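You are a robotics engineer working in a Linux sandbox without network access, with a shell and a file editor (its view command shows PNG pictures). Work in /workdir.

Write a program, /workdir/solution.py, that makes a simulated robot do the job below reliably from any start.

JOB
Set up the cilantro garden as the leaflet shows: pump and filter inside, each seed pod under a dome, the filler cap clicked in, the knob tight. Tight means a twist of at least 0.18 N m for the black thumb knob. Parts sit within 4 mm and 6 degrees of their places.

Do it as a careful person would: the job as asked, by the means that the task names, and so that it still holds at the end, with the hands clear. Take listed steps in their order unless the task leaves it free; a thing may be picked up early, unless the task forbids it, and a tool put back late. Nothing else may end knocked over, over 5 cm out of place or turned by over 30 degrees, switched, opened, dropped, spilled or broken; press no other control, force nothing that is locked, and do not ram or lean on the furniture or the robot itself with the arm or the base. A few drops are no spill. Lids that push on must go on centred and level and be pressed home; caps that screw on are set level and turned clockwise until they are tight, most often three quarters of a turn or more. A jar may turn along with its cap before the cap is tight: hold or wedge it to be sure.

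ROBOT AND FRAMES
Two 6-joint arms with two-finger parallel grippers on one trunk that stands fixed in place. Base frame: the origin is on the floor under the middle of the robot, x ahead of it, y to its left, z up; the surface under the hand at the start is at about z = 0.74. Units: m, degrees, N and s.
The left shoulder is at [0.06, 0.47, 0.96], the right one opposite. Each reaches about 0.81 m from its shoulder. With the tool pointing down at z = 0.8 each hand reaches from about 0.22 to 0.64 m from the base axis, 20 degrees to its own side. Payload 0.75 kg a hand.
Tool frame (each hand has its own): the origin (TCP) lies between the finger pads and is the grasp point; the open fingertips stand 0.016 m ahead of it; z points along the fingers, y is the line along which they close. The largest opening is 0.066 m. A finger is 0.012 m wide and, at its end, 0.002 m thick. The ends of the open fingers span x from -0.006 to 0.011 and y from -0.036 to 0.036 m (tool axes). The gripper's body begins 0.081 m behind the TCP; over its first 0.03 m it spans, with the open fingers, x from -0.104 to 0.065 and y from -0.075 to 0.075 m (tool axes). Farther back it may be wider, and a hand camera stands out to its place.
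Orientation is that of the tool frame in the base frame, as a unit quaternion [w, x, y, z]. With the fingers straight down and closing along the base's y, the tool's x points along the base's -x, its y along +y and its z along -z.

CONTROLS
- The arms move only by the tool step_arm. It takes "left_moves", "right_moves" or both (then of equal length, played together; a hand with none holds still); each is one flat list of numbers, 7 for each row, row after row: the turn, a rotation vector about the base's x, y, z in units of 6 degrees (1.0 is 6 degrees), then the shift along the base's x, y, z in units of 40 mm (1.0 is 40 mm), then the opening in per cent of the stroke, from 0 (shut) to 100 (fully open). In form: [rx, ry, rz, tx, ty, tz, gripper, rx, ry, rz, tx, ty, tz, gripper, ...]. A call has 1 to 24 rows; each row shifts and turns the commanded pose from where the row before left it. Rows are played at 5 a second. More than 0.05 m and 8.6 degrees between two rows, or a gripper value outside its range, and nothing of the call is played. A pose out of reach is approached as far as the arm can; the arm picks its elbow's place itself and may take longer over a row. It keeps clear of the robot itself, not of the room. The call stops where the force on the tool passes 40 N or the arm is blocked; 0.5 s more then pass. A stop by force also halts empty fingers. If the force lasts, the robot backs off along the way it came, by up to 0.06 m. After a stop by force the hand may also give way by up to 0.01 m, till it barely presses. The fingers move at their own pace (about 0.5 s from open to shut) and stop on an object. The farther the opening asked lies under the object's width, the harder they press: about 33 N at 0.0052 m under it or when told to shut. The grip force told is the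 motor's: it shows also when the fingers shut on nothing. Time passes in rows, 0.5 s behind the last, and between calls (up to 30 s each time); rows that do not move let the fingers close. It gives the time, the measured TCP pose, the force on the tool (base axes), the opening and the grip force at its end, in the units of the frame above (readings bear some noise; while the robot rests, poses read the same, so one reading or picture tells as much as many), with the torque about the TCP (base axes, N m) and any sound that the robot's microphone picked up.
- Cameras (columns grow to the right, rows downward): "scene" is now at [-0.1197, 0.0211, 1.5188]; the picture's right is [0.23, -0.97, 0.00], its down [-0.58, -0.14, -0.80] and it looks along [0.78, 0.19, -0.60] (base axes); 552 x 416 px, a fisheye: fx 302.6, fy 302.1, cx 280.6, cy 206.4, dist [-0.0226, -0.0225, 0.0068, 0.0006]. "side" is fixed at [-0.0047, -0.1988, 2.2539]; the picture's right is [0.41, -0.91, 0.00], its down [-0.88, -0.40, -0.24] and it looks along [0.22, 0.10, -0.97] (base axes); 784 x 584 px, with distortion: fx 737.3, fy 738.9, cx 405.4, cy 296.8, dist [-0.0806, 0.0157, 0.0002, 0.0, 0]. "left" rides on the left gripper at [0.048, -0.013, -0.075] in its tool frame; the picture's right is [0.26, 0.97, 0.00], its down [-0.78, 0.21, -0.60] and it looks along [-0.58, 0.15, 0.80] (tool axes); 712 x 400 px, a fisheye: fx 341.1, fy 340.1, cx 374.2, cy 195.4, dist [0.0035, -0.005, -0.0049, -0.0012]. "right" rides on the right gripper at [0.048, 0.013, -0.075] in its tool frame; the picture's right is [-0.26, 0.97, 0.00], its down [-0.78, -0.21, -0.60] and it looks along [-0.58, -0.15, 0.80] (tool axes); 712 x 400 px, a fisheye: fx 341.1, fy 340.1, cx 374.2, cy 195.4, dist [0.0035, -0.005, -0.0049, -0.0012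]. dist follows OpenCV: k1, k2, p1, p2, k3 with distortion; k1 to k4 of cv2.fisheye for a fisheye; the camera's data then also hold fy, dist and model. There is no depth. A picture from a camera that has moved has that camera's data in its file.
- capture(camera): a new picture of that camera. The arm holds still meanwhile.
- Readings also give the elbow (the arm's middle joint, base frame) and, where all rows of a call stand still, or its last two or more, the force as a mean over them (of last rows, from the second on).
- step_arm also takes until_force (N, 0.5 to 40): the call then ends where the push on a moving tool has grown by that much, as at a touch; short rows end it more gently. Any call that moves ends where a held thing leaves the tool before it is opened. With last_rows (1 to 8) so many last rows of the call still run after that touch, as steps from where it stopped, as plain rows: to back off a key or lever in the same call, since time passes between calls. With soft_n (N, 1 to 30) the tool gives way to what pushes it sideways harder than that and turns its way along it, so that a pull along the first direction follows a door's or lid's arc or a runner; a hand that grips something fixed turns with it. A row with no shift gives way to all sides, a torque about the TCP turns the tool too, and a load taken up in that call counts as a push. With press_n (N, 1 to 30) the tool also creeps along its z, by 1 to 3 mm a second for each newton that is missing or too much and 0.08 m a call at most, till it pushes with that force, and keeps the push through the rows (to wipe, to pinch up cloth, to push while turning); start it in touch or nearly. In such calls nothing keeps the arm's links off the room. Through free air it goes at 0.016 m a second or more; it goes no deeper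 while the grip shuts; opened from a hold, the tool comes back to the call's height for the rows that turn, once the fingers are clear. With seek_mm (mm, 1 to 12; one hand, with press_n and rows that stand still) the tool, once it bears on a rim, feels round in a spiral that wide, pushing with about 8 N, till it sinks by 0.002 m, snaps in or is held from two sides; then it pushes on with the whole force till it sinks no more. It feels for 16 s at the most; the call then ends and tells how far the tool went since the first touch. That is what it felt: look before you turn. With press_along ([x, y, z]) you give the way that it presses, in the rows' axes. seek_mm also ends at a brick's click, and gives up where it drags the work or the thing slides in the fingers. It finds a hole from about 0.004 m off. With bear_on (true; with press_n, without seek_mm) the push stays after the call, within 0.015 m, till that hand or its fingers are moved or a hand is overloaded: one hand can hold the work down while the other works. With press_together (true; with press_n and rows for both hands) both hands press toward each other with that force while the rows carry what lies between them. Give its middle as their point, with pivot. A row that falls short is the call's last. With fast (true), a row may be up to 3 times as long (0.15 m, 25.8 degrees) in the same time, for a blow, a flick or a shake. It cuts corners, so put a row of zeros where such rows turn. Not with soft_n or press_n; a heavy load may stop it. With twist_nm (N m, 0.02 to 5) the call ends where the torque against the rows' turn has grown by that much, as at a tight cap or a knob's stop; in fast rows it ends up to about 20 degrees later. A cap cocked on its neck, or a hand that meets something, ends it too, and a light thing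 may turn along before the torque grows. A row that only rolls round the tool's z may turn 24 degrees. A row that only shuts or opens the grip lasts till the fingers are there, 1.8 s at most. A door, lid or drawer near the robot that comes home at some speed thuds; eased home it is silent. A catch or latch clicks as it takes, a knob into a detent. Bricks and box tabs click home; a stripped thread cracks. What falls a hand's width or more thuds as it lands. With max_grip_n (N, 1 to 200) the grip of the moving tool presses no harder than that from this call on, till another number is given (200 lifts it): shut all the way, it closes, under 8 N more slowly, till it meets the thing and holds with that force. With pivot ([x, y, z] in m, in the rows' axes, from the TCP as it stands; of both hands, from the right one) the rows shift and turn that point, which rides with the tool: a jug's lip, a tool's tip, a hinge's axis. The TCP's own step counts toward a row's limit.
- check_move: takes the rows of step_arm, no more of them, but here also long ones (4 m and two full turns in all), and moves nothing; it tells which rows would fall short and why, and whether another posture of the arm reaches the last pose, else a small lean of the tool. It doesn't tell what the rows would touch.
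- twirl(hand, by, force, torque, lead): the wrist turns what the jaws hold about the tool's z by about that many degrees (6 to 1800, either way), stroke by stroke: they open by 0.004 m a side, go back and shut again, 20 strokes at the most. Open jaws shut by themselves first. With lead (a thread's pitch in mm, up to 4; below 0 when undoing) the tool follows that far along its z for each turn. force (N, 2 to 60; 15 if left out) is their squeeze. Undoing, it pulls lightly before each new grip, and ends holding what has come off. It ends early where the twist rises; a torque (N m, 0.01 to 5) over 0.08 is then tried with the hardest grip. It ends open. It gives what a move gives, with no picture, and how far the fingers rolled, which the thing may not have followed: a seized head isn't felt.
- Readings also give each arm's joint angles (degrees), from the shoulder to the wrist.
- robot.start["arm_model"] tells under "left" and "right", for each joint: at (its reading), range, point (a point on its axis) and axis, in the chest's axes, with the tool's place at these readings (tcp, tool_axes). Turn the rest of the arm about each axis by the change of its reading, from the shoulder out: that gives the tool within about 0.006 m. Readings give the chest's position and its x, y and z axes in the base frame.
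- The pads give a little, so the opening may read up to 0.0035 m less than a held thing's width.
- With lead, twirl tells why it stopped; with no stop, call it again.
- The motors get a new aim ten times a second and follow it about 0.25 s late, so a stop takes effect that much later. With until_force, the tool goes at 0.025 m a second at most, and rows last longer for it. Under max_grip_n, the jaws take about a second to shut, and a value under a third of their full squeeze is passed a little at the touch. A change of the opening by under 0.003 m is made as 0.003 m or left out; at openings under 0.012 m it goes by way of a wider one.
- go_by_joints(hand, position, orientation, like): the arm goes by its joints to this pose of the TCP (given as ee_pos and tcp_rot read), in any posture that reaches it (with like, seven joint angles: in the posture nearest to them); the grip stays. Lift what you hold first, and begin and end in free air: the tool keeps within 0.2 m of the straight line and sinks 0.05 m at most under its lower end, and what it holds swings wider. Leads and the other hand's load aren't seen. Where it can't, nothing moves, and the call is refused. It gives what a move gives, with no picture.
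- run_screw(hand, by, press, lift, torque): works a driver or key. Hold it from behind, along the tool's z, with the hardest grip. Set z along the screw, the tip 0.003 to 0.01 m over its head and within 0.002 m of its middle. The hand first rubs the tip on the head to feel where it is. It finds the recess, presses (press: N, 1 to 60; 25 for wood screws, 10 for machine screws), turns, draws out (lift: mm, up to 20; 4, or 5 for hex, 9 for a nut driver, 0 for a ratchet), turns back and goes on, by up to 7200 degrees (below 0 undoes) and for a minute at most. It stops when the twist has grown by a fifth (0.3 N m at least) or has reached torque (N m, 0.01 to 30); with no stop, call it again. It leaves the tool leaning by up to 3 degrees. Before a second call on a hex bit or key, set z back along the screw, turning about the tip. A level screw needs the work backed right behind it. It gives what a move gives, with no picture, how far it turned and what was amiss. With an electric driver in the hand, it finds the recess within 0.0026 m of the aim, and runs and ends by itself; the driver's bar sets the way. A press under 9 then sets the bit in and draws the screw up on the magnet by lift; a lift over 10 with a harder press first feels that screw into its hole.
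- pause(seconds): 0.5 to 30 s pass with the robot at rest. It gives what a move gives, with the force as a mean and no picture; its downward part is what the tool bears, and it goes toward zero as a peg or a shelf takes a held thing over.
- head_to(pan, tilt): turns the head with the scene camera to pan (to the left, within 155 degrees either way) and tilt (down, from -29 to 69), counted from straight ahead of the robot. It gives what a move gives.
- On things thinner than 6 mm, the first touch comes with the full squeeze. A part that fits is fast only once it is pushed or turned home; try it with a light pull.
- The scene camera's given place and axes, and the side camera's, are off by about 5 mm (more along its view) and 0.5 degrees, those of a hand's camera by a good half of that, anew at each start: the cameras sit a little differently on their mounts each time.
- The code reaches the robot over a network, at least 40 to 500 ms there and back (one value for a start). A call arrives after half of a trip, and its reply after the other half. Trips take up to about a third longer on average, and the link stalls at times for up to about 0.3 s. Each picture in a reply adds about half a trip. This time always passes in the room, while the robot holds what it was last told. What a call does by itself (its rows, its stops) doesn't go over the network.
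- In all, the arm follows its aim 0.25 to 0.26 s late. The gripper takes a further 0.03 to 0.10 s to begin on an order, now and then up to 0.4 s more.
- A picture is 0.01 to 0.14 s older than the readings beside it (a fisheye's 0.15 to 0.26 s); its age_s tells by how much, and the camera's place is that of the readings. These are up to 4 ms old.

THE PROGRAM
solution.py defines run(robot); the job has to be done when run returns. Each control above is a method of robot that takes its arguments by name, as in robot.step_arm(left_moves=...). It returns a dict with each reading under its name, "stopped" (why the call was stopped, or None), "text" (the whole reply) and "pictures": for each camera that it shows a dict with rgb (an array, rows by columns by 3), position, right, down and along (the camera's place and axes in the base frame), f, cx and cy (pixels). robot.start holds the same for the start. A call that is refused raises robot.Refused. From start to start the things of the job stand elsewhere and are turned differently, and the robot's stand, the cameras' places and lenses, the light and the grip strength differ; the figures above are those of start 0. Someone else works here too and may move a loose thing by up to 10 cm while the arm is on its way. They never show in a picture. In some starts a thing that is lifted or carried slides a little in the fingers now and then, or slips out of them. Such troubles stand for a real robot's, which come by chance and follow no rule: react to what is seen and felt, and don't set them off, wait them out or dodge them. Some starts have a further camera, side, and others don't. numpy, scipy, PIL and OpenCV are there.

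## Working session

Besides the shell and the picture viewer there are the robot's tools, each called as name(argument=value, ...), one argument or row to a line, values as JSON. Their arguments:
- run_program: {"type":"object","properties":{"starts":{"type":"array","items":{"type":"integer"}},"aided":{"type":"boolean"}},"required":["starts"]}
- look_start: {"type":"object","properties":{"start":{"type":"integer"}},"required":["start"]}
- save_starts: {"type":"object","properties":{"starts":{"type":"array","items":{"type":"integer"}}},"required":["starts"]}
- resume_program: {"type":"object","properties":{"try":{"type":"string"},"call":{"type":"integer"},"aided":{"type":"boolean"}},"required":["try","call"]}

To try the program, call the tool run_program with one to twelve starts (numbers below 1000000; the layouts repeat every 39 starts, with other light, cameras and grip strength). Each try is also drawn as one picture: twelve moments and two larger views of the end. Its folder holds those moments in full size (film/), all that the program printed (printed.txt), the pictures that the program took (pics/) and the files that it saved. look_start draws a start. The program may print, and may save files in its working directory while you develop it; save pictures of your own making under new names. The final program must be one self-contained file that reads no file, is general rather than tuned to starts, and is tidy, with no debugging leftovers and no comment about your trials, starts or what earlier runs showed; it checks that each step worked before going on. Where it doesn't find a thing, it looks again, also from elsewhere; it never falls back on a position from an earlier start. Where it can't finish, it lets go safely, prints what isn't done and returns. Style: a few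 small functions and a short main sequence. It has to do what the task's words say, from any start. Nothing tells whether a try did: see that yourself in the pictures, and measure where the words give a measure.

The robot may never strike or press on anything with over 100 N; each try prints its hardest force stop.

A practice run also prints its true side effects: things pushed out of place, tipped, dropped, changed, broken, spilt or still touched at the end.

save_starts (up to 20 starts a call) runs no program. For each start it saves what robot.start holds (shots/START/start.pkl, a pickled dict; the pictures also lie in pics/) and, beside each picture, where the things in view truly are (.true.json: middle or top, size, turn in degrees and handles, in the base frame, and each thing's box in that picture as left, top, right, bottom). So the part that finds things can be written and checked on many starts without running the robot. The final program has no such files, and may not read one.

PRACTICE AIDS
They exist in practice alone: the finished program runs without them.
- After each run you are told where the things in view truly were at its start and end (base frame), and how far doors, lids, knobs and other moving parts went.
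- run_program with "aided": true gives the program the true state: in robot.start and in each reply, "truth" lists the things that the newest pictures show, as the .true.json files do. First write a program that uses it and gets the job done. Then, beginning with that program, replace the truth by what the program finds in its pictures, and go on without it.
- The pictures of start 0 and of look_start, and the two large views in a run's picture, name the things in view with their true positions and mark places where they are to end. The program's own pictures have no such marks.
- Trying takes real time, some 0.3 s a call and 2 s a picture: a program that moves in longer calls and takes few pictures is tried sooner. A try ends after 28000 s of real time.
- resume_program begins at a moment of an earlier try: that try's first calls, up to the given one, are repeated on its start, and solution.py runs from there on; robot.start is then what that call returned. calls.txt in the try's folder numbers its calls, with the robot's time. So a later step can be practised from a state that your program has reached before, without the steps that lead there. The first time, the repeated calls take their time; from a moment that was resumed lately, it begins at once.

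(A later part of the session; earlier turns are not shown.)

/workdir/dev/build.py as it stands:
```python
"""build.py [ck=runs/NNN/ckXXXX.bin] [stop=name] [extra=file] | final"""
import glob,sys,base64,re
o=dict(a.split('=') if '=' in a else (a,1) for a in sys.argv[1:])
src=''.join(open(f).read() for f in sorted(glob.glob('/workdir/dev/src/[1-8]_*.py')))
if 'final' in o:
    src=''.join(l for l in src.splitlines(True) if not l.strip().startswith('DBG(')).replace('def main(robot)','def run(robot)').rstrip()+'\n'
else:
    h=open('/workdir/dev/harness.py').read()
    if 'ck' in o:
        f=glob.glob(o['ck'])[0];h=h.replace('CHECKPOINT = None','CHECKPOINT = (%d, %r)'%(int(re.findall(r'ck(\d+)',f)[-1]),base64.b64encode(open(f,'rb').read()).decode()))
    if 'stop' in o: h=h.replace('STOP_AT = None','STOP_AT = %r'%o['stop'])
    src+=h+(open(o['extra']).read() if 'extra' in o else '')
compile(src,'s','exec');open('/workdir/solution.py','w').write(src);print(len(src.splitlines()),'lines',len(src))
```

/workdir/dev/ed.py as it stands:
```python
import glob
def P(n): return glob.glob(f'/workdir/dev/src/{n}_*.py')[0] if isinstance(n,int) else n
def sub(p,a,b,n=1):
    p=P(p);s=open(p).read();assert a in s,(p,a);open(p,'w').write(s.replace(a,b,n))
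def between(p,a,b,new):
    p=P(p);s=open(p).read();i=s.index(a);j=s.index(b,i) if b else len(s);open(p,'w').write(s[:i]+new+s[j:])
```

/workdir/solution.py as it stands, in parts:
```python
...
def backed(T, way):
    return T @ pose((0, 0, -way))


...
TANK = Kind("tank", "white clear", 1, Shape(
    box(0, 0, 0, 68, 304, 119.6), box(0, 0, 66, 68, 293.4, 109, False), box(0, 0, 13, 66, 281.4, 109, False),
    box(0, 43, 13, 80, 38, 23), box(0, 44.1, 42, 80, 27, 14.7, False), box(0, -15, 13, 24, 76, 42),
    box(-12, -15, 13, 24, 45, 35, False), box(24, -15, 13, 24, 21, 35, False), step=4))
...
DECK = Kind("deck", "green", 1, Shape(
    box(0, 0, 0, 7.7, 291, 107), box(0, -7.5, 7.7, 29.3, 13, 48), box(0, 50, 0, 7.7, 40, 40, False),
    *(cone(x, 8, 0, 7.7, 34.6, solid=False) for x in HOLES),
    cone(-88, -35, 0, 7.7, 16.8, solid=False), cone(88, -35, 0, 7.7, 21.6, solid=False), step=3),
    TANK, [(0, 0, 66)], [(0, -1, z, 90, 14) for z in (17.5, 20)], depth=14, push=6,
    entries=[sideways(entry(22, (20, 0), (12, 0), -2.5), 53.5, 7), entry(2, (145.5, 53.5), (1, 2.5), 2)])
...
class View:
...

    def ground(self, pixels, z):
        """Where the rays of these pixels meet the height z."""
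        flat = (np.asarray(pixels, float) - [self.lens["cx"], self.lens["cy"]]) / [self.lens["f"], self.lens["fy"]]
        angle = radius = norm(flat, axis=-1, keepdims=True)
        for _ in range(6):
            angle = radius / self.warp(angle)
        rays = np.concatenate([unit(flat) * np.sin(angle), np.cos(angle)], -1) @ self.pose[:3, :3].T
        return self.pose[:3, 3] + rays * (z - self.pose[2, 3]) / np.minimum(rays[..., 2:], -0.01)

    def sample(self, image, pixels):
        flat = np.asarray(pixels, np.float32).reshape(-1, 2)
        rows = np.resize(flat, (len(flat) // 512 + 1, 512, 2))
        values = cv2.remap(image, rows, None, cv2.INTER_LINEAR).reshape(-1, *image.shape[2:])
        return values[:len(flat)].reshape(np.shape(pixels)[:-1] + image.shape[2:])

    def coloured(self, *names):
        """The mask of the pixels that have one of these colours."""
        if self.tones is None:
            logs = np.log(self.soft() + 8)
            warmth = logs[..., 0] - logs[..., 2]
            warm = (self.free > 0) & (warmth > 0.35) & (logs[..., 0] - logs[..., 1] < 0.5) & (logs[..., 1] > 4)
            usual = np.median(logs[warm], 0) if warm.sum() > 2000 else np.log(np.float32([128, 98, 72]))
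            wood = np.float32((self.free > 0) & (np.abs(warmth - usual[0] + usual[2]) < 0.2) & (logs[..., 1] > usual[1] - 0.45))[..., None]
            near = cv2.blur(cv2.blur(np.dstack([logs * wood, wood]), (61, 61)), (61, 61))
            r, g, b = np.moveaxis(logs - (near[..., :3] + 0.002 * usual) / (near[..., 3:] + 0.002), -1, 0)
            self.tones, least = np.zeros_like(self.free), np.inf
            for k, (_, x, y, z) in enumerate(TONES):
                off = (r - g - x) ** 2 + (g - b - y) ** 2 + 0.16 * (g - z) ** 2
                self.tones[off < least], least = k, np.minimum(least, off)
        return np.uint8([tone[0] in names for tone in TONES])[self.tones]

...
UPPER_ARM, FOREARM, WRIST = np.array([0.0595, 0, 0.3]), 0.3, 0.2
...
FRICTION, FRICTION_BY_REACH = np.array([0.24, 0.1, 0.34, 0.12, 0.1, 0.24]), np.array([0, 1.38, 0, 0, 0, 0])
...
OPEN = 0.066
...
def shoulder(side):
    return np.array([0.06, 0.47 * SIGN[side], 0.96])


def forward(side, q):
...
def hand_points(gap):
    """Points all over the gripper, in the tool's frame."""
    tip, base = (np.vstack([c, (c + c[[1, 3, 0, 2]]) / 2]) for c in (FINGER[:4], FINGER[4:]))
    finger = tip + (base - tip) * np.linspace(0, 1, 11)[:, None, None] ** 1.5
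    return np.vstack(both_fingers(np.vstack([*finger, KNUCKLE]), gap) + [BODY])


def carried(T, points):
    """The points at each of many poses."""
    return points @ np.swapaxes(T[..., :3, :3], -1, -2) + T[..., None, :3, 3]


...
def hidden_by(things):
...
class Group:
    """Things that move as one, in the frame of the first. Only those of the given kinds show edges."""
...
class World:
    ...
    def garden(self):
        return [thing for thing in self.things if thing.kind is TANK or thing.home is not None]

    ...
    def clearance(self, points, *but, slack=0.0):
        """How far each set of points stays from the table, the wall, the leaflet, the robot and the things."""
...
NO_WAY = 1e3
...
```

```bash
cd /workdir/dev; . ~/.env; python - <<'EOF'
from ed import *
sub(3,"""            wood = np.float32((self.free > 0) & (np.abs(warmth - usual[0] + usual[2]) < 0.2) & (logs[..., 1] > usual[1] - 0.45))[..., None]
""","""            alike = (np.abs(warmth - usual[0] + usual[2]) < 0.2) & (logs[..., 1] > usual[1] - 0.45)
            wood = np.float32((self.free > 0) & alike)[..., None]
""")
EOF
python build.py final; awk 'length>128' ../solution.py; python - <<'EOF'
import ast,collections
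s=open('/workdir/solution.py').read();t=ast.parse(s)
uses=collections.Counter([n.id for n in ast.walk(t) if isinstance(n,ast.Name) and isinstance(n.ctx,ast.Load)]+[n.attr for n in ast.walk(t) if isinstance(n,ast.Attribute) and isinstance(n.ctx,ast.Load)])
for n in ast.walk(t):
    if isinstance(n,(ast.FunctionDef,ast.ClassDef)) and not uses[n.name]: print('unused def',n.name)
    if isinstance(n,ast.Attribute) and isinstance(n.ctx,ast.Store) and not uses[n.attr]: print('unused attr',n.attr)
    if isinstance(n,ast.FunctionDef):
        loads={m.id for m in ast.walk(n) if isinstance(m,ast.Name) and isinstance(m.ctx,ast.Load)}
        for m in ast.walk(n):
            if isinstance(m,ast.Name) and isinstance(m.ctx,ast.Store) and m.id not in loads and m.id!='_': print('unused local',n.name,m.id)
        for a in n.args.args:
            if a.arg not in loads and a.arg not in('_','self'): print('unused arg',n.name,a.arg)
for n in t.body:
    if isinstance(n,ast.Assign):
        for m in ast.walk(n):
            if isinstance(m,ast.Name) and isinstance(m.ctx,ast.Store) and not uses[m.id]: print('unused global',m.id)
import builtins
defined={m.id for m in ast.walk(t) if isinstance(m,ast.Name) and isinstance(m.ctx,ast.Store)}|{m.name for m in ast.walk(t) if isinstance(m,(ast.FunctionDef,ast.ClassDef,ast.ExceptHandler))}|{a.arg for a in ast.walk(t) if isinstance(a,ast.arg)}|set(dir(builtins))|{'np','cv2','itertools','inv','norm'}
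print('undefined',{m.id for m in ast.walk(t) if isinstance(m,ast.Name)}-defined)
EOF
```

```text
1831 lines 93608
            friction = FRICTION + FRICTION_BY_REACH * norm((backed(forward(self.side, q), WRIST)[:3, 3] - shoulder(self.side))[:2])
    garden, hidden, fits = Group([tank] + [t for t in world.garden() if t is not tank], TANK, DECK), hidden_by([world.plate]), []
    cost = (ways[:, 1] / 25) ** 2 + 10 * ways[:, 2:].sum(1) + NO_WAY * (world.clearance(carried(tools, hand_points(OPEN))) < 0.025)
unused def run
unused def ground
undefined set()
```

```bash
cd /workdir/dev; . ~/.env; grep -n "\.ground(" src/* ; python - <<'EOF'
from ed import *
between(3,"    def ground(self, pixels, z):","    def sample(self","")
sub(4,"""            friction = FRICTION + FRICTION_BY_REACH * norm((backed(forward(self.side, q), WRIST)[:3, 3] - shoulder(self.side))[:2])
""","""            wrist = backed(forward(self.side, q), WRIST)[:3, 3]
            friction = FRICTION + FRICTION_BY_REACH * norm((wrist - shoulder(self.side))[:2])
""")
sub(7,"""    garden, hidden, fits = Group([tank] + [t for t in world.garden() if t is not tank], TANK, DECK), hidden_by([world.plate]), []
""","""    garden = Group([tank] + [thing for thing in world.garden() if thing is not tank], TANK, DECK)
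    hidden, fits = hidden_by([world.plate]), []
""")
sub(8,"""    cost = (ways[:, 1] / 25) ** 2 + 10 * ways[:, 2:].sum(1) + NO_WAY * (world.clearance(carried(tools, hand_points(OPEN))) < 0.025)
""","""    cramped = world.clearance(carried(tools, hand_points(OPEN))) < 0.025
    cost = (ways[:, 1] / 25) ** 2 + 10 * ways[:, 2:].sum(1) + NO_WAY * cramped
""")
EOF
python build.py final; cat fake.py | head -60; (OMP_NUM_THREADS=1 timeout 300 python fake.py 23 > ../tmp/g0.txt 2>&1 &); OMP_NUM_THREADS=1 timeout 300 python fake.py r1 2>&1 | tail -5; tail -3 ../tmp/g0.txt; rm -rf ../tmp/src_041; cp -r src ../tmp/src_041; cp ../solution.py ../tmp/solution_041.py
```

```text
1825 lines 93124
import lib
from lib import *
from scipy.spatial.transform import Rotation as Rot
class Sim:
    class Refused(Exception): pass
    def __init__(s):
        s.start=FakeRobot.start;s.T={d:forward(d,q_of(s.start,d)) for d in SIGN};s.gap={d:.066 for d in SIGN};s.t=0;s.n=0;s.width=.03
    def reply(s):
        r={'stopped':None,'text':''};s.t+=.8;s.n+=1
        for d in SIGN:
            x,y,z,w=Rot.from_matrix(s.T[d][:3,:3]).as_quat();r.update({d+'_ee_pos':s.T[d][:3,3].copy(),d+'_tcp_rot':[w,x,y,z],d+'_finger_gap':s.gap[d],d+'_force':[0,0,0],d+'_torque':[0,0,0]})
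        return r
    def step_arm(s,**k):
        for d in SIGN:
            for r in np.reshape(k.get(d+'_moves',[]),(-1,7)):
                assert norm(r[:3])*6<=8.6 and norm(r[3:6])*.04<=.05,r
                p=s.T[d][:3,3]+r[3:6]*.04;s.T[d]=pose(turn=r[:3]*6)@s.T[d];s.T[d][:3,3]=p;s.t+=.2;s.gap[d]=r[6]*.00066 or s.width
        return s.reply()
    def capture(s,camera): return s.start
    def pause(s,seconds): s.t+=seconds-.5;return s.reply()
lib.FRICTION=FRICTION*1e-3;lib.FRICTION_BY_REACH=0;lib.STIFFNESS=STIFFNESS*1e3
lib.look=lambda w,a:w.picture(a) if a.load and a.load.kind in (DECK,LAMP,KNOB) else w.robot.pause(.5);lib.locate=lambda w,v,t,loose=0:t.pose;lib.check_hold=lambda w,a,v:1;lib.check_seat=lib.run_down=lambda *a:None;lib.sight_stud=lambda w,v:(0,0,0)
def tg(w):
    for a in w.arms:
        if not a.parked: park(w,a)
lib.track_garden=tg;lib.tighten=lambda a:True;Arm.anchor=lambda s:0
_pick=lib.pick
def pick(w,t,a,tool,width): w.robot.width=width;_pick(w,t,a,tool,width)
lib.pick=pick
def rec(w,t): raise SystemExit
def rec2(w,t):
    if t is not None and t not in w.things and t.kind.is_long: w.things.append(t);print("DRAWN",at(t.pose),end=" ")
    else: raise SystemExit
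lib.recover=rec2
def D(k,*a):
    if k=='plan': print('%s%s%.0f'%(a[0].kind.name[:2],a[1][1].side[0].upper(),a[1][0]) if a[1][1] else a[0].kind.name+'!',end=' ')
    if k=='pull': print('PULL',end=' ')
    if k=='aside': print('ASIDE',a[0],a[3][0],end=' ')
    if k=='route' and (a[2]<.008 or a[3]): print('[rise %.2f bow %.2f clear %.3f beyond %.0f]'%a,end=' ')
lib.DBG=D;lib.diff=lambda *a:0
W=pickle.load(open('../tmp/layouts.pkl','rb'))
def rand(seed):
    r=np.random.default_rng(seed);run=W[int(r.choice(sorted(W)))];w=ck(run+'/../'+run,48);old=w.things;w.things=[];w.gone=[]
    def free(t,gap):
        p=apply(t.pose,t.shape.points[::3])
        return all(o.distance(p*[1,1,0]+[0,0,.745]).min()>gap and t.distance(apply(o.pose,o.shape.points[::3])*[1,1,0]+[0,0,.745]).min()>gap for o in w.things) and w.room[tuple(cells(p).T)].min()>.015 and p[:,0].min()>.17 and w.table[tuple(cells(p).T)].all()
    for t in sorted(old,key=lambda t:[TANK,DECK,BLOCK,LAMP,POST,t.kind].index(t.kind)):
        t.sightings=[];T0=t.pose;k=t.kind
        for n in range(3000):
            if k in (TANK,DECK): t.pose=pose(T0[:3,3]+[*r.uniform(-.025,.025,2),0],(0,0,r.uniform(-6,6)))@pose(-T0[:3,3])@T0 if n<50 else T0
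            else:
                x,y=(r.choice([.3,.35,.4]),r.choice([.2,.2,.25,.3,.35,.4,.45])) if k is BLOCK else (r.uniform(.44,.72),r.uniform(.08,.46)) if k is LAMP else (r.uniform(.36,.55),r.uniform(.13,.43)) if k is POST else (r.uniform(.21,.69),r.uniform(-.65,.15 if r.random()<.4 else -.1)) if k in (BASKET,POD,DOME) else (r.uniform(.21,.71),r.uniform(-.08 if r.random()<.4 else .1,.58))
                rest=k.rests[0];t.pose=pose((x,y,TABLE),(0,0,0 if k is BLOCK else r.uniform(-180,180)))@pose(-apply(rest,k.shape.middle)*[1,1,0])@rest
                if min(norm((t.middle()-shoulder(s))[:2]) for s in SIGN)>(.72 if k.is_long else .745): continue
            if free(t,.025) or k in (TANK,DECK) and n>=50: break
        w.things.append(t)
    return w
def get(a): return rand(int(a[1:])) if a[0]=='r' else ck(W[int(a)]+'/../'+W[int(a)],48)
if __name__=='__main__':
  for a in sys.argv[1:]:
r1 deR3 ASIDE knob l ASIDE pod r PULL PULL PULL puL2 filter! ASIDE filter l fiL3 deL3 baR4 baR2 baR2 baR3 poR4 poR3 poR3 poR3 doR2 doR1 doR1 doL3 gaL6 caL5 poL10 laL3 [rise 0.00 bow 0.12 clear 0.024 beyond 4] knL2 => OK r1 calls 420 cpu 31
```

run_program(
  starts=[27,28,29,30,31,32,33,34,35,36,37,38],
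)

```text
start 27: the program ran to its end; ended at 1202 s after 715 calls; force stops 0; side effects: none; picture: runs/041_start27/film.png
truly, at the start (base frame, m): garden tank middle [0.502, -0.031, 0.78], turned -85.0 degrees; water pump middle [0.406, 0.465, 0.762], turned -118.0 degrees; blue filter middle [0.313, 0.182, 0.759], turned 160.0 degrees; green deck middle [0.321, -0.029, 0.755], turned -98.0 degrees; net basket middle [0.366, -0.41, 0.762], turned -24.0 degrees; cilantro seed pod middle [0.349, -0.306, 0.764], turned -64.0 degrees; clear dome middle [0.611, -0.289, 0.759], turned -178.0 degrees; net basket middle [0.54, -0.425, 0.762], turned -164.0 degrees; cilantro seed pod middle [0.617, -0.222, 0.764], turned 105.0 degrees; clear dome middle [0.425, -0.574, 0.759], turned 105.0 degrees; net basket middle [0.44, -0.314, 0.762], turned -125.0 degrees; cilantro seed pod middle [0.525, -0.269, 0.764], turned -86.0 degrees; clear dome middle [0.287, -0.373, 0.759], turned -167.0 degrees; net basket middle [0.461, -0.418, 0.762], turned 73.0 degrees; cilantro seed pod middle [0.341, -0.245, 0.764], turned 50.0 degrees; clear dome middle [0.271, -0.253, 0.759], turned 171.0 degrees
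truly, at the end (base frame, m): garden tank middle [0.303, 0.036, 0.78], turned -87.0 degrees; water pump middle [0.287, 0.048, 0.774], turned -87.0 degrees; blue filter middle [0.289, 0.012, 0.771], turned 93.0 degrees; green deck middle [0.303, 0.037, 0.821], turned -87.0 degrees; net basket middle [0.308, 0.098, 0.802], turned 158.0 degrees; cilantro seed pod middle [0.312, -0.022, 0.808], turned -50.0 degrees; clear dome middle [0.308, 0.099, 0.833], turned -129.0 degrees; net basket middle [0.313, -0.022, 0.802], turned -136.0 degrees; cilantro seed pod middle [0.309, 0.098, 0.808], turned 125.0 degrees; clear dome middle [0.315, -0.079, 0.833], turned 179.0 degrees; net basket middle [0.306, 0.152, 0.802], turned 136.0 degrees; cilantro seed pod middle [0.306, 0.153, 0.808], turned 15.0 degrees; clear dome middle [0.312, -0.022, 0.833], turned -120.0 degrees; net basket middle [0.316, -0.078, 0.802], turned 120.0 degrees; cilantro seed pod middle [0.316, -0.078, 0.808], turned 62.0 degrees; clear dome middle [0.305, 0.152, 0.833], turned 119.0 degrees
Trouble: the pump slipped out of the fingers
The garden is set up.

start 28: the program ran to its end; ended at 1158 s after 657 calls; force stops 0; side effects: none; picture: runs/041_start28/film.png
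truly, at the start (base frame, m): garden tank middle [0.56, 0.022, 0.78], turned 156.0 degrees; water pump middle [0.313, 0.182, 0.762], turned 1.0 degrees; blue filter middle [0.587, 0.301, 0.759], turned 92.0 degrees; green deck middle [0.286, -0.02, 0.755], turned -83.0 degrees; net basket middle [0.578, -0.178, 0.762], turned 155.0 degrees; cilantro seed pod middle [0.512, -0.247, 0.764], turned 123.0 degrees; clear dome middle [0.245, -0.448, 0.759], turned -173.0 degrees; net basket middle [0.486, -0.147, 0.762], turned -100.0 degrees; cilantro seed pod middle [0.336, -0.383, 0.764], turned -158.0 degrees; clear dome middle [0.393, -0.495, 0.759], turned -60.0 degrees; net basket middle [0.598, -0.479, 0.762], turned -67.0 degrees; cilantro seed pod middle [0.445, -0.347, 0.764], turned -22.0 degrees; clear dome middle [0.498, -0.526, 0.759], turned -78.0 degrees; net basket middle [0.417, -0.215, 0.762], turned -176.0 degrees; cilantro seed pod middle [0.544, -0.353, 0.764], turned 117.0 degrees; clear dome middle [0.348, -0.301, 0.759], turned -43.0 degrees
truly, at the end (base frame, m): garden tank middle [0.296, 0.031, 0.78], turned -94.0 degrees; water pump middle [0.282, 0.045, 0.774], turned -94.0 degrees; blue filter middle [0.279, 0.009, 0.771], turned 86.0 degrees; green deck middle [0.296, 0.032, 0.821], turned -94.0 degrees; net basket middle [0.307, 0.091, 0.802], turned -174.0 degrees; cilantro seed pod middle [0.298, -0.03, 0.808], turned 167.0 degrees; clear dome middle [0.306, 0.091, 0.833], turned 108.0 degrees; net basket middle [0.312, 0.147, 0.802], turned -112.0 degrees; cilantro seed pod middle [0.306, 0.091, 0.808], turned 64.0 degrees; clear dome middle [0.298, -0.03, 0.833], turned 7.0 degrees; net basket middle [0.299, -0.03, 0.802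], turned 7.0 degrees; cilantro seed pod middle [0.311, 0.147, 0.808], turned -170.0 degrees; clear dome middle [0.294, -0.086, 0.833], turned -9.0 degrees; net basket middle [0.294, -0.085, 0.802], turned -165.0 degrees; cilantro seed pod middle [0.294, -0.085, 0.808], turned 146.0 degrees; clear dome middle [0.311, 0.148, 0.833], turned -75.0 degrees
The garden is set up.

start 29: the program ran to its end; ended at 1649 s after 764 calls; force stops 0; side effects: none; picture: runs/041_start29/film.png
truly, at the start (base frame, m): garden tank middle [0.474, 0.016, 0.78], turned -92.0 degrees; water pump middle [0.35, 0.489, 0.762], turned 81.0 degrees; blue filter middle [0.589, 0.405, 0.759], turned 24.0 degrees; green deck middle [0.299, 0.023, 0.755], turned -92.0 degrees; net basket middle [0.542, -0.338, 0.762], turned -60.0 degrees; cilantro seed pod middle [0.415, -0.23, 0.764], turned 2.0 degrees; clear dome middle [0.395, -0.327, 0.759], turned 150.0 degrees; net basket middle [0.525, -0.51, 0.762], turned 113.0 degrees; cilantro seed pod middle [0.519, -0.442, 0.764], turned 5.0 degrees; clear dome middle [0.601, -0.179, 0.759], turned 8.0 degrees; net basket middle [0.626, -0.381, 0.762], turned -20.0 degrees; cilantro seed pod middle [0.538, -0.215, 0.764], turned 120.0 degrees; clear dome middle [0.282, -0.181, 0.759], turned 129.0 degrees; net basket middle [0.475, -0.222, 0.762], turned -25.0 degrees; cilantro seed pod middle [0.357, -0.191, 0.764], turned -25.0 degrees; clear dome middle [0.306, -0.386, 0.759], turned -173.0 degrees
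truly, at the end (base frame, m): garden tank middle [0.291, 0.037, 0.78], turned -93.0 degrees; water pump middle [0.277, 0.05, 0.774], turned 87.0 degrees; blue filter middle [0.276, 0.013, 0.771], turned -93.0 degrees; green deck middle [0.291, 0.037, 0.821], turned -93.0 degrees; net basket middle [0.293, -0.079, 0.802], turned -32.0 degrees; cilantro seed pod middle [0.304, 0.153, 0.808], turned -179.0 degrees; clear dome middle [0.293, -0.079, 0.833], turned -170.0 degrees; net basket middle [0.296, -0.023, 0.802], turned 178.0 degrees; cilantro seed pod middle [0.293, -0.079, 0.808], turned 48.0 degrees; clear dome middle [0.301, 0.098, 0.833], turned 50.0 degrees; net basket middle [0.301, 0.097, 0.802], turned 38.0 degrees; cilantro seed pod middle [0.296, -0.023, 0.808], turned 146.0 degrees; clear dome middle [0.303, 0.153, 0.833], turned 62.0 degrees; net basket middle [0.304, 0.153, 0.802], turned 80.0 degrees; cilantro seed pod middle [0.302, 0.097, 0.808], turned -113.0 degrees; clear dome middle [0.295, -0.023, 0.833], turned -130.0 degrees
Trouble: the deck slipped out of the fingers
The garden is set up.

start 30: the program ran to its end; ended at 1861 s after 845 calls; force stops 0; side effects: none; picture: runs/041_start30/film.png
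truly, at the start (base frame, m): garden tank middle [0.616, 0.132, 0.78], turned 142.0 degrees; water pump middle [0.371, 0.287, 0.762], turned -124.0 degrees; blue filter middle [0.321, 0.449, 0.759], turned 91.0 degrees; green deck middle [0.367, 0.084, 0.755], turned -92.0 degrees; net basket middle [0.449, -0.217, 0.762], turned 128.0 degrees; cilantro seed pod middle [0.521, -0.044, 0.764], turned 76.0 degrees; clear dome middle [0.566, -0.141, 0.759], turned -160.0 degrees; net basket middle [0.431, -0.411, 0.762], turned 153.0 degrees; cilantro seed pod middle [0.601, -0.428, 0.764], turned 147.0 degrees; clear dome middle [0.549, -0.304, 0.759], turned 79.0 degrees; net basket middle [0.466, -0.059, 0.762], turned -95.0 degrees; cilantro seed pod middle [0.664, -0.136, 0.764], turned 145.0 degrees; clear dome middle [0.673, -0.219, 0.759], turned 171.0 degrees; net basket middle [0.306, -0.164, 0.762], turned -64.0 degrees; cilantro seed pod middle [0.445, -0.309, 0.764], turned 150.0 degrees; clear dome middle [0.647, -0.067, 0.759], turned 38.0 degrees
truly, at the end (base frame, m): garden tank middle [0.317, 0.048, 0.78], turned -92.0 degrees; water pump middle [0.302, 0.061, 0.774], turned -92.0 degrees; blue filter middle [0.301, 0.025, 0.771], turned 87.0 degrees; green deck middle [0.316, 0.048, 0.821], turned -92.0 degrees; net basket middle [0.326, 0.107, 0.802], turned -128.0 degrees; cilantro seed pod middle [0.322, -0.013, 0.808], turned 92.0 degrees; clear dome middle [0.319, -0.07, 0.833], turned -136.0 degrees; net basket middle [0.319, -0.069, 0.802], turned -169.0 degrees; cilantro seed pod middle [0.328, 0.162, 0.808], turned -138.0 degrees; clear dome middle [0.403, 0.091, 0.759], turned -17.0 degrees; net basket middle [0.328, 0.163, 0.802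], turned -124.0 degrees; cilantro seed pod middle [0.326, 0.106, 0.808], turned 174.0 degrees; clear dome middle [0.328, 0.162, 0.833], turned -142.0 degrees; net basket middle [0.323, -0.013, 0.802], turned -51.0 degrees; cilantro seed pod middle [0.319, -0.07, 0.808], turned -164.0 degrees; clear dome middle [0.323, -0.014, 0.833], turned 93.0 degrees
Trouble: the dome does not sit right
Trouble: the dome is not where it was
Trouble: the dome is not where it was
Trouble: a dome is missing
Trouble: there is no way to move the dome
Trouble: a dome is missing
Trouble: the dome is not where it was
Trouble: a dome is missing
Trouble: a dome is missing
Stopped: a dome is missing
Not done: dome, gauge, cap, post, lamp, knob, tightening the knob

start 31: the program ran to its end; ended at 1302 s after 730 calls; force stops 0; side effects: none; picture: runs/041_start31/film.png
truly, at the start (base frame, m): garden tank middle [0.545, -0.041, 0.78], turned -75.0 degrees; water pump middle [0.367, 0.175, 0.762], turned -172.0 degrees; blue filter middle [0.432, 0.188, 0.759], turned 6.0 degrees; green deck middle [0.333, -0.086, 0.755], turned -84.0 degrees; net basket middle [0.636, -0.247, 0.762], turned 57.0 degrees; cilantro seed pod middle [0.421, -0.523, 0.764], turned -95.0 degrees; clear dome middle [0.337, -0.394, 0.759], turned 91.0 degrees; net basket middle [0.658, -0.373, 0.762], turned 54.0 degrees; cilantro seed pod middle [0.665, -0.494, 0.764], turned 17.0 degrees; clear dome middle [0.501, -0.601, 0.759], turned -129.0 degrees; net basket middle [0.45, -0.325, 0.762], turned -107.0 degrees; cilantro seed pod middle [0.32, -0.476, 0.764], turned -45.0 degrees; clear dome middle [0.459, -0.413, 0.759], turned -97.0 degrees; net basket middle [0.55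, -0.392, 0.762], turned -90.0 degrees; cilantro seed pod middle [0.51, -0.303, 0.764], turned 13.0 degrees; clear dome middle [0.364, -0.312, 0.759], turned -16.0 degrees
truly, at the end (base frame, m): garden tank middle [0.308, 0.027, 0.78], turned -92.0 degrees; water pump middle [0.293, 0.04, 0.774], turned 88.0 degrees; blue filter middle [0.292, 0.004, 0.771], turned -92.0 degrees; green deck middle [0.307, 0.027, 0.821], turned -92.0 degrees; net basket middle [0.316, 0.087, 0.802], turned 101.0 degrees; cilantro seed pod middle [0.311, -0.089, 0.808], turned -46.0 degrees; clear dome middle [0.316, 0.086, 0.833], turned 20.0 degrees; net basket middle [0.313, -0.034, 0.802], turned 99.0 degrees; cilantro seed pod middle [0.316, 0.087, 0.808], turned 61.0 degrees; clear dome middle [0.318, 0.143, 0.833], turned 34.0 degrees; net basket middle [0.311, -0.089, 0.802], turned -82.0 degrees; cilantro seed pod middle [0.318, 0.142, 0.808], turned -148.0 degrees; clear dome middle [0.31, -0.088, 0.833], turned -55.0 degrees; net basket middle [0.318, 0.142, 0.802], turned 45.0 degrees; cilantro seed pod middle [0.312, -0.033, 0.808], turned 55.0 degrees; clear dome middle [0.312, -0.034, 0.833], turned 13.0 degrees
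Trouble: the lamp does not sit right
The garden is set up.

start 32: the program ran to its end; ended at 1109 s after 661 calls; force stops 0; side effects: none; picture: runs/041_start32/film.png
truly, at the start (base frame, m): garden tank middle [0.461, -0.031, 0.78], turned 88.0 degrees; water pump middle [0.604, 0.035, 0.762], turned -45.0 degrees; blue filter middle [0.328, 0.218, 0.759], turned 62.0 degrees; green deck middle [0.278, 0.031, 0.755], turned -90.0 degrees; net basket middle [0.633, -0.462, 0.762], turned -90.0 degrees; cilantro seed pod middle [0.26, -0.277, 0.764], turned 143.0 degrees; clear dome middle [0.628, -0.077, 0.759], turned -53.0 degrees; net basket middle [0.474, -0.287, 0.762], turned -5.0 degrees; cilantro seed pod middle [0.545, -0.28, 0.764], turned -84.0 degrees; clear dome middle [0.384, -0.25, 0.759], turned 99.0 degrees; net basket middle [0.482, -0.423, 0.762], turned 2.0 degrees; cilantro seed pod middle [0.34, -0.411, 0.764], turned -173.0 degrees; clear dome middle [0.558, -0.351, 0.759], turned -8.0 degrees; net basket middle [0.473, -0.497, 0.762], turned 21.0 degrees; cilantro seed pod middle [0.562, -0.177, 0.764], turned 75.0 degrees; clear dome middle [0.34, -0.49, 0.759], turned 163.0 degrees
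truly, at the end (base frame, m): garden tank middle [0.327, 0.024, 0.78], turned 90.0 degrees; water pump middle [0.342, 0.012, 0.774], turned -90.0 degrees; blue filter middle [0.342, 0.047, 0.771], turned -90.0 degrees; green deck middle [0.327, 0.024, 0.821], turned 90.0 degrees; net basket middle [0.319, -0.036, 0.802], turned -36.0 degrees; cilantro seed pod middle [0.32, 0.084, 0.808], turned 50.0 degrees; clear dome middle [0.319, -0.037, 0.833], turned 24.0 degrees; net basket middle [0.32, 0.084, 0.802], turned -105.0 degrees; cilantro seed pod middle [0.32, -0.092, 0.808], turned -60.0 degrees; clear dome middle [0.319, -0.092, 0.833], turned 128.0 degrees; net basket middle [0.318, 0.14, 0.802], turned -136.0 degrees; cilantro seed pod middle [0.318, 0.139, 0.808], turned 99.0 degrees; clear dome middle [0.318, 0.139, 0.833], turned -8.0 degrees; net basket middle [0.32, -0.092, 0.802], turned 64.0 degrees; cilantro seed pod middle [0.319, -0.037, 0.808], turned 101.0 degrees; clear dome middle [0.319, 0.084, 0.833], turned 77.0 degrees
The garden is set up.

start 33: the program ran to its end; ended at 1259 s after 646 calls; force stops 0; side effects: none; picture: runs/041_start33/film.png
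truly, at the start (base frame, m): garden tank middle [0.463, 0.032, 0.78], turned -88.0 degrees; water pump middle [0.339, 0.357, 0.762], turned -52.0 degrees; blue filter middle [0.396, 0.522, 0.759], turned 149.0 degrees; green deck middle [0.28, 0.064, 0.755], turned -88.0 degrees; net basket middle [0.58, -0.108, 0.762], turned -50.0 degrees; cilantro seed pod middle [0.502, -0.295, 0.764], turned -56.0 degrees; clear dome middle [0.624, -0.366, 0.759], turned -9.0 degrees; net basket middle [0.616, 0.176, 0.762], turned 177.0 degrees; cilantro seed pod middle [0.594, 0.12, 0.764], turned -74.0 degrees; clear dome middle [0.433, -0.372, 0.759], turned 93.0 degrees; net basket middle [0.52, -0.2, 0.762], turned -122.0 degrees; cilantro seed pod middle [0.377, -0.175, 0.764], turned 5.0 degrees; clear dome middle [0.272, -0.335, 0.759], turned -33.0 degrees; net basket middle [0.353, -0.416, 0.762], turned 74.0 degrees; cilantro seed pod middle [0.536, -0.393, 0.764], turned 56.0 degrees; clear dome middle [0.287, -0.179, 0.759], turned 155.0 degrees
truly, at the end (base frame, m): garden tank middle [0.289, 0.029, 0.78], turned -91.0 degrees; water pump middle [0.274, 0.042, 0.774], turned -91.0 degrees; blue filter middle [0.273, 0.006, 0.771], turned 88.0 degrees; green deck middle [0.289, 0.029, 0.821], turned -91.0 degrees; net basket middle [0.297, 0.088, 0.802], turned -13.0 degrees; cilantro seed pod middle [0.297, 0.088, 0.808], turned -162.0 degrees; clear dome middle [0.299, 0.146, 0.833], turned 16.0 degrees; net basket middle [0.299, 0.145, 0.802], turned 128.0 degrees; cilantro seed pod middle [0.299, 0.146, 0.808], turned -111.0 degrees; clear dome middle [0.294, -0.086, 0.833], turned 127.0 degrees; net basket middle [0.294, -0.031, 0.802], turned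 -106.0 degrees; cilantro seed pod middle [0.294, -0.031, 0.808], turned 9.0 degrees; clear dome middle [0.297, 0.089, 0.833], turned -115.0 degrees; net basket middle [0.294, -0.087, 0.802], turned 109.0 degrees; cilantro seed pod middle [0.294, -0.088, 0.808], turned 91.0 degrees; clear dome middle [0.294, -0.032, 0.833], turned 166.0 degrees
The garden is set up.

start 34: the program ran to its end; ended at 1723 s after 781 calls; force stops 0; side effects: none; picture: runs/041_start34/film.png
truly, at the start (base frame, m): garden tank middle [0.448, -0.025, 0.78], turned -92.0 degrees; water pump middle [0.578, 0.0, 0.762], turned -1.0 degrees; blue filter middle [0.366, 0.423, 0.759], turned 90.0 degrees; green deck middle [0.298, -0.029, 0.755], turned -85.0 degrees; net basket middle [0.431, -0.287, 0.762], turned -136.0 degrees; cilantro seed pod middle [0.645, -0.412, 0.764], turned -24.0 degrees; clear dome middle [0.292, -0.254, 0.759], turned -81.0 degrees; net basket middle [0.582, -0.199, 0.762], turned 124.0 degrees; cilantro seed pod middle [0.599, -0.358, 0.764], turned -77.0 degrees; clear dome middle [0.494, -0.367, 0.759], turned -148.0 degrees; net basket middle [0.622, -0.122, 0.762], turned 40.0 degrees; cilantro seed pod middle [0.426, -0.406, 0.764], turned -126.0 degrees; clear dome middle [0.278, -0.456, 0.759], turned 81.0 degrees; net basket middle [0.392, -0.467, 0.762], turned -80.0 degrees; cilantro seed pod middle [0.431, -0.219, 0.764], turned 90.0 degrees; clear dome middle [0.265, -0.349, 0.759], turned 149.0 degrees
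truly, at the end (base frame, m): garden tank middle [0.311, 0.025, 0.78], turned -90.0 degrees; water pump middle [0.296, 0.038, 0.774], turned -89.0 degrees; blue filter middle [0.296, 0.001, 0.771], turned 90.0 degrees; green deck middle [0.31, 0.026, 0.821], turned -90.0 degrees; net basket middle [0.318, -0.035, 0.802], turned -111.0 degrees; cilantro seed pod middle [0.317, 0.085, 0.808], turned 21.0 degrees; clear dome middle [0.317, 0.143, 0.833], turned -129.0 degrees; net basket middle [0.318, 0.142, 0.802], turned 148.0 degrees; cilantro seed pod middle [0.318, 0.142, 0.808], turned 5.0 degrees; clear dome middle [0.317, -0.091, 0.833], turned -101.0 degrees; net basket middle [0.318, 0.085, 0.802], turned 69.0 degrees; cilantro seed pod middle [0.318, -0.09, 0.808], turned -86.0 degrees; clear dome middle [0.317, 0.085, 0.833], turned -1.0 degrees; net basket middle [0.318, -0.09, 0.802], turned -28.0 degrees; cilantro seed pod middle [0.318, -0.035, 0.808], turned 112.0 degrees; clear dome middle [0.317, -0.035, 0.833], turned -170.0 degrees
Trouble: the pump is not where it was
The garden is set up.

start 35: the program ran to its end; ended at 1250 s after 739 calls; force stops 0; side effects: none; picture: runs/041_start35/film.png
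truly, at the start (base frame, m): garden tank middle [0.459, -0.033, 0.78], turned -98.0 degrees; water pump middle [0.301, 0.239, 0.762], turned -15.0 degrees; blue filter middle [0.52, 0.277, 0.759], turned 83.0 degrees; green deck middle [0.267, -0.028, 0.755], turned -90.0 degrees; net basket middle [0.496, -0.292, 0.762], turned -93.0 degrees; cilantro seed pod middle [0.474, -0.514, 0.764], turned 9.0 degrees; clear dome middle [0.448, -0.391, 0.759], turned 36.0 degrees; net basket middle [0.568, -0.372, 0.762], turned 153.0 degrees; cilantro seed pod middle [0.584, -0.111, 0.764], turned 36.0 degrees; clear dome middle [0.545, -0.499, 0.759], turned -85.0 degrees; net basket middle [0.613, -0.275, 0.762], turned 115.0 degrees; cilantro seed pod middle [0.626, -0.418, 0.764], turned 108.0 degrees; clear dome middle [0.337, -0.276, 0.759], turned 118.0 degrees; net basket middle [0.605, -0.204, 0.762], turned 120.0 degrees; cilantro seed pod middle [0.374, -0.489, 0.764], turned 129.0 degrees; clear dome middle [0.257, -0.429, 0.759], turned 147.0 degrees
truly, at the end (base frame, m): garden tank middle [0.312, 0.033, 0.78], turned -90.0 degrees; water pump middle [0.297, 0.046, 0.774], turned -90.0 degrees; blue filter middle [0.296, 0.009, 0.771], turned -90.0 degrees; green deck middle [0.312, 0.034, 0.821], turned -90.0 degrees; net basket middle [0.318, -0.083, 0.802], turned -75.0 degrees; cilantro seed pod middle [0.32, 0.149, 0.808], turned -170.0 degrees; clear dome middle [0.32, 0.148, 0.833], turned 35.0 degrees; net basket middle [0.32, 0.149, 0.802], turned -112.0 degrees; cilantro seed pod middle [0.32, 0.092, 0.808], turned 40.0 degrees; clear dome middle [0.318, -0.084, 0.833], turned -23.0 degrees; net basket middle [0.319, -0.027, 0.802],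 turned 167.0 degrees; cilantro seed pod middle [0.318, -0.027, 0.808], turned 169.0 degrees; clear dome middle [0.319, -0.027, 0.833], turned 166.0 degrees; net basket middle [0.32, 0.093, 0.802], turned 135.0 degrees; cilantro seed pod middle [0.318, -0.083, 0.808], turned 172.0 degrees; clear dome middle [0.32, 0.092, 0.833], turned 100.0 degrees
Trouble: the lamp had to be drawn nearer
The garden is set up.

start 36: the program ran to its end; ended at 941 s after 513 calls; force stops 0; side effects: none; picture: runs/041_start36/film.png
truly, at the start (base frame, m): garden tank middle [0.527, -0.02, 0.78], turned -90.0 degrees; water pump middle [0.317, 0.19, 0.762], turned -93.0 degrees; blue filter middle [0.458, 0.46, 0.759], turned 95.0 degrees; green deck middle [0.346, -0.028, 0.755], turned 87.0 degrees; net basket middle [0.659, -0.222, 0.762], turned 5.0 degrees; cilantro seed pod middle [0.469, -0.318, 0.764], turned -80.0 degrees; clear dome middle [0.662, 0.039, 0.759], turned 174.0 degrees; net basket middle [0.549, -0.235, 0.762], turned 26.0 degrees; cilantro seed pod middle [0.482, -0.373, 0.764], turned 139.0 degrees; clear dome middle [0.62, -0.359, 0.759], turned -1.0 degrees; net basket middle [0.321, -0.245, 0.762], turned -132.0 degrees; cilantro seed pod middle [0.657, -0.161, 0.764], turned -140.0 degrees; clear dome middle [0.621, -0.503, 0.759], turned -46.0 degrees; net basket middle [0.539, -0.316, 0.762], turned -173.0 degrees; cilantro seed pod middle [0.412, -0.252, 0.764], turned -131.0 degrees; clear dome middle [0.533, -0.44, 0.759], turned 9.0 degrees
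truly, at the end (base frame, m): garden tank middle [0.309, 0.038, 0.78], turned -85.0 degrees; water pump middle [0.292, 0.049, 0.774], turned -85.0 degrees; blue filter middle [0.295, 0.013, 0.771], turned -85.0 degrees; green deck middle [0.308, 0.037, 0.821], turned -85.0 degrees; net basket middle [0.31, 0.097, 0.802], turned 54.0 degrees; cilantro seed pod middle [0.321, -0.023, 0.808], turned -44.0 degrees; clear dome middle [0.662, 0.039, 0.759], turned 174.0 degrees; net basket middle [0.305, 0.153, 0.802], turned 106.0 degrees; cilantro seed pod middle [0.326, -0.079, 0.808], turned 165.0 degrees; clear dome middle [0.321, -0.024, 0.833], turned 47.0 degrees; net basket middle [0.326, -0.078, 0.802], turned -133.0 degrees; cilantro seed pod middle [0.31, 0.097, 0.808], turned -96.0 degrees; clear dome middle [0.305, 0.153, 0.833], turned -26.0 degrees; net basket middle [0.322, -0.023, 0.802], turned -131.0 degrees; cilantro seed pod middle [0.305, 0.153, 0.808], turned 145.0 degrees; clear dome middle [0.326, -0.079, 0.833], turned 55.0 degrees
Trouble: there is no way to move the dome
Trouble: there is no way to move the dome
Trouble: there is no way to move the dome
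Trouble: there is no way to move the dome
Trouble: there is no way to move the dome
Trouble: there is no way to move the dome
Trouble: there is no way to move the dome
Stopped: there is no way to move the dome
Not done: dome, gauge, cap, post, lamp, knob, tightening the knob

start 37: the program ran to its end; ended at 1403 s after 826 calls; force stops 0; side effects: none; picture: runs/041_start37/film.png
truly, at the start (base frame, m): garden tank middle [0.516, -0.072, 0.78], turned -93.0 degrees; water pump middle [0.701, 0.105, 0.762], turned -101.0 degrees; blue filter middle [0.469, 0.111, 0.759], turned 99.0 degrees; green deck middle [0.348, -0.043, 0.755], turned -104.0 degrees; net basket middle [0.58, -0.337, 0.762], turned 63.0 degrees; cilantro seed pod middle [0.333, -0.254, 0.764], turned 137.0 degrees; clear dome middle [0.701, -0.113, 0.759], turned -74.0 degrees; net basket middle [0.682, -0.206, 0.762], turned 32.0 degrees; cilantro seed pod middle [0.616, -0.242, 0.764], turned 155.0 degrees; clear dome middle [0.535, -0.425, 0.759], turned -171.0 degrees; net basket middle [0.422, -0.423, 0.762], turned -2.0 degrees; cilantro seed pod middle [0.399, -0.364, 0.764], turned -8.0 degrees; clear dome middle [0.426, -0.497, 0.759], turned -76.0 degrees; net basket middle [0.623, -0.432, 0.762], turned 33.0 degrees; cilantro seed pod middle [0.524, -0.562, 0.764], turned 143.0 degrees; clear dome middle [0.31, -0.371, 0.759], turned -27.0 degrees
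truly, at the end (base frame, m): garden tank middle [0.314, 0.031, 0.78], turned -96.0 degrees; water pump middle [0.3, 0.045, 0.774], turned 84.0 degrees; blue filter middle [0.297, 0.009, 0.771], turned -96.0 degrees; green deck middle [0.313, 0.032, 0.821], turned -96.0 degrees; net basket middle [0.334, 0.146, 0.802], turned 165.0 degrees; cilantro seed pod middle [0.314, -0.029, 0.808], turned 146.0 degrees; clear dome middle [0.326, 0.091, 0.833], turned -39.0 degrees; net basket middle [0.326, 0.091, 0.802], turned 68.0 degrees; cilantro seed pod middle [0.326, 0.091, 0.808], turned -176.0 degrees; clear dome middle [0.309, -0.086, 0.833], turned -114.0 degrees; net basket middle [0.309, -0.085, 0.802], turned 39.0 degrees; cilantro seed pod middle [0.334, 0.146, 0.808], turned -158.0 degrees; clear dome middle [0.333, 0.145, 0.833], turned -78.0 degrees; net basket middle [0.314, -0.029, 0.802], turned 69.0 degrees; cilantro seed pod middle [0.309, -0.086, 0.808], turned -168.0 degrees; clear dome middle [0.314, -0.03, 0.833], turned 11.0 degrees
Trouble: the lamp had to be drawn nearer
The garden is set up.

start 38: the program ran to its end; ended at 1562 s after 910 calls; force stops 0; side effects: none; picture: runs/041_start38/film.png
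truly, at the start (base frame, m): garden tank middle [0.477, -0.096, 0.78], turned -92.0 degrees; water pump middle [0.25, 0.111, 0.762], turned 178.0 degrees; blue filter middle [0.359, 0.175, 0.759], turned 23.0 degrees; green deck middle [0.302, -0.082, 0.755], turned -82.0 degrees; net basket middle [0.59, 0.033, 0.762], turned 133.0 degrees; cilantro seed pod middle [0.34, -0.269, 0.764], turned 179.0 degrees; clear dome middle [0.354, -0.552, 0.759], turned 84.0 degrees; net basket middle [0.636, -0.337, 0.762], turned 45.0 degrees; cilantro seed pod middle [0.29, -0.345, 0.764], turned -39.0 degrees; clear dome middle [0.441, -0.422, 0.759], turned -13.0 degrees; net basket middle [0.533, -0.428, 0.762], turned 10.0 degrees; cilantro seed pod middle [0.679, -0.127, 0.764], turned 37.0 degrees; clear dome middle [0.562, -0.546, 0.759], turned 50.0 degrees; net basket middle [0.556, -0.327, 0.762], turned -41.0 degrees; cilantro seed pod middle [0.418, -0.573, 0.764], turned -130.0 degrees; clear dome middle [0.399, -0.316, 0.759], turned 18.0 degrees
truly, at the end (base frame, m): garden tank middle [0.308, 0.03, 0.78], turned -84.0 degrees; water pump middle [0.291, 0.041, 0.774], turned -84.0 degrees; green deck middle [0.308, 0.029, 0.822], turned -84.0 degrees; net basket middle [0.309, 0.089, 0.803], turned -155.0 degrees; cilantro seed pod middle [0.321, -0.031, 0.81], turned -163.0 degrees; clear dome middle [0.304, 0.146, 0.833], turned -103.0 degrees; net basket middle [0.322, -0.03, 0.803], turned 103.0 degrees; cilantro seed pod middle [0.304, 0.145, 0.808], turned -135.0 degrees; clear dome middle [0.309, 0.09, 0.834], turned 11.0 degrees; net basket middle [0.327, -0.086, 0.804], turned 51.0 degrees; cilantro seed pod middle [0.309, 0.09, 0.809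], turned 120.0 degrees; clear dome middle [0.326, -0.087, 0.835], turned 113.0 degrees; net basket middle [0.304, 0.145, 0.802], turned 105.0 degrees; cilantro seed pod middle [0.328, -0.087, 0.81], turned -70.0 degrees; clear dome middle [0.321, -0.031, 0.834], turned 81.0 degrees; level stick middle [0.264, 0.113, 0.802], turned 69.0 degrees
Trouble: the post slipped out of the fingers
Trouble: the post slipped out of the fingers
Trouble: the lamp did not go in
The garden is set up.
```

```bash
cd /workdir/runs; ls 041_start30 041_start30/film; ls 041_start30/pics | wc -l; ls 041_start30/pics | tail -5; head -c 1500 041_start30/calls.txt; cat 041_start30/pics/$(ls 041_start30/pics | grep json | tail -1)
```

```text
041_start30:
calls.txt
film
film.png
pics
printed.txt
solution.py

041_start30/film:
00_0s.png
01_46s.png
02_129s.png
03_230s.png
04_356s.png
05_543s.png
06_718s.png
07_854s.png
08_1031s.png
09_1366s.png
10_1578s.png
11_1861s.png
390
898_left.png
901_left.json
901_left.png
904_left.json
904_left.png
1 2.7 s step_arm
2 5.4 s step_arm
3 6.7 s head_to
4 6.8 s capture
5 8.7 s step_arm
6 9.8 s pause
7 9.9 s capture
8 11.6 s step_arm
9 12.7 s pause
10 12.8 s capture
11 14.8 s step_arm
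12 15.9 s pause
13 16.0 s capture
14 17.7 s step_arm
15 18.8 s pause
16 18.9 s capture
17 21.3 s step_arm
18 22.4 s pause
19 22.5 s capture
20 25.2 s step_arm
21 26.3 s pause
22 26.4 s capture
23 29.0 s step_arm
24 30.1 s pause
25 30.2 s capture
26 34.1 s step_arm
27 36.0 s step_arm
28 37.1 s pause
29 37.2 s capture
30 38.9 s step_arm
31 40.0 s pause
32 40.1 s capture
33 42.1 s step_arm
34 43.2 s pause
35 43.3 s capture
36 45.0 s step_arm
37 46.1 s pause
38 46.3 s capture
39 48.6 s step_arm
40 49.7 s pause
41 49.8 s capture
42 52.5 s step_arm
43 53.7 s pause
44 53.8 s capture
45 56.3 s step_arm
46 57.4 s pause
47 57.5 s capture
48 61.5 s step_arm
49 94.9 s step_arm
50 96.0 s pause
51 96.1 s capture
52 98.0 s step_arm
53 99.4 s step_arm
54 100.2 s step_arm
55 101.1 s step_arm
56 101.9 s step_arm
57 102.9 s step_arm
58 104.2 s step_arm
59 107.8 s step_arm
60 108.9 s pause
61 109.0 s capture
62 110.5 s step_arm
63 111.7 s step_arm
64 113.6 s step_arm
65 115.2 s step_arm
66 116.2 s step_arm
67 117.3 s pause
68 117.5 s capture
69 122.1 s step_arm
70 123.2 s pause
71 123.4 s capture
72 125.1 s step_arm
73 126.7 s step_arm
74 127.5 s step_arm
75 128.6 s step_arm
76 134.1 s step_arm
77 137.9 s step_arm
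78 139.1 s step_arm
79 140.2 s step_arm
80 141.2 s step_arm
81 142.8 s step_arm
82 145.8 s step_arm
83 {"position": [0.5837, 0.3906, 0.9886], "right": [0.9912, 0.09, -0.0972], "down": [0.1301, -0.7999, 0.5858], "along": [-0.025, -0.5933, -0.8046], "f": 341.1, "cx": 374.2, "cy": 195.4, "fy": 340.1, "dist": [0.0035, -0.005, -0.0049, -0.0012], "model": "fisheye", "age_s": 0.24}
```

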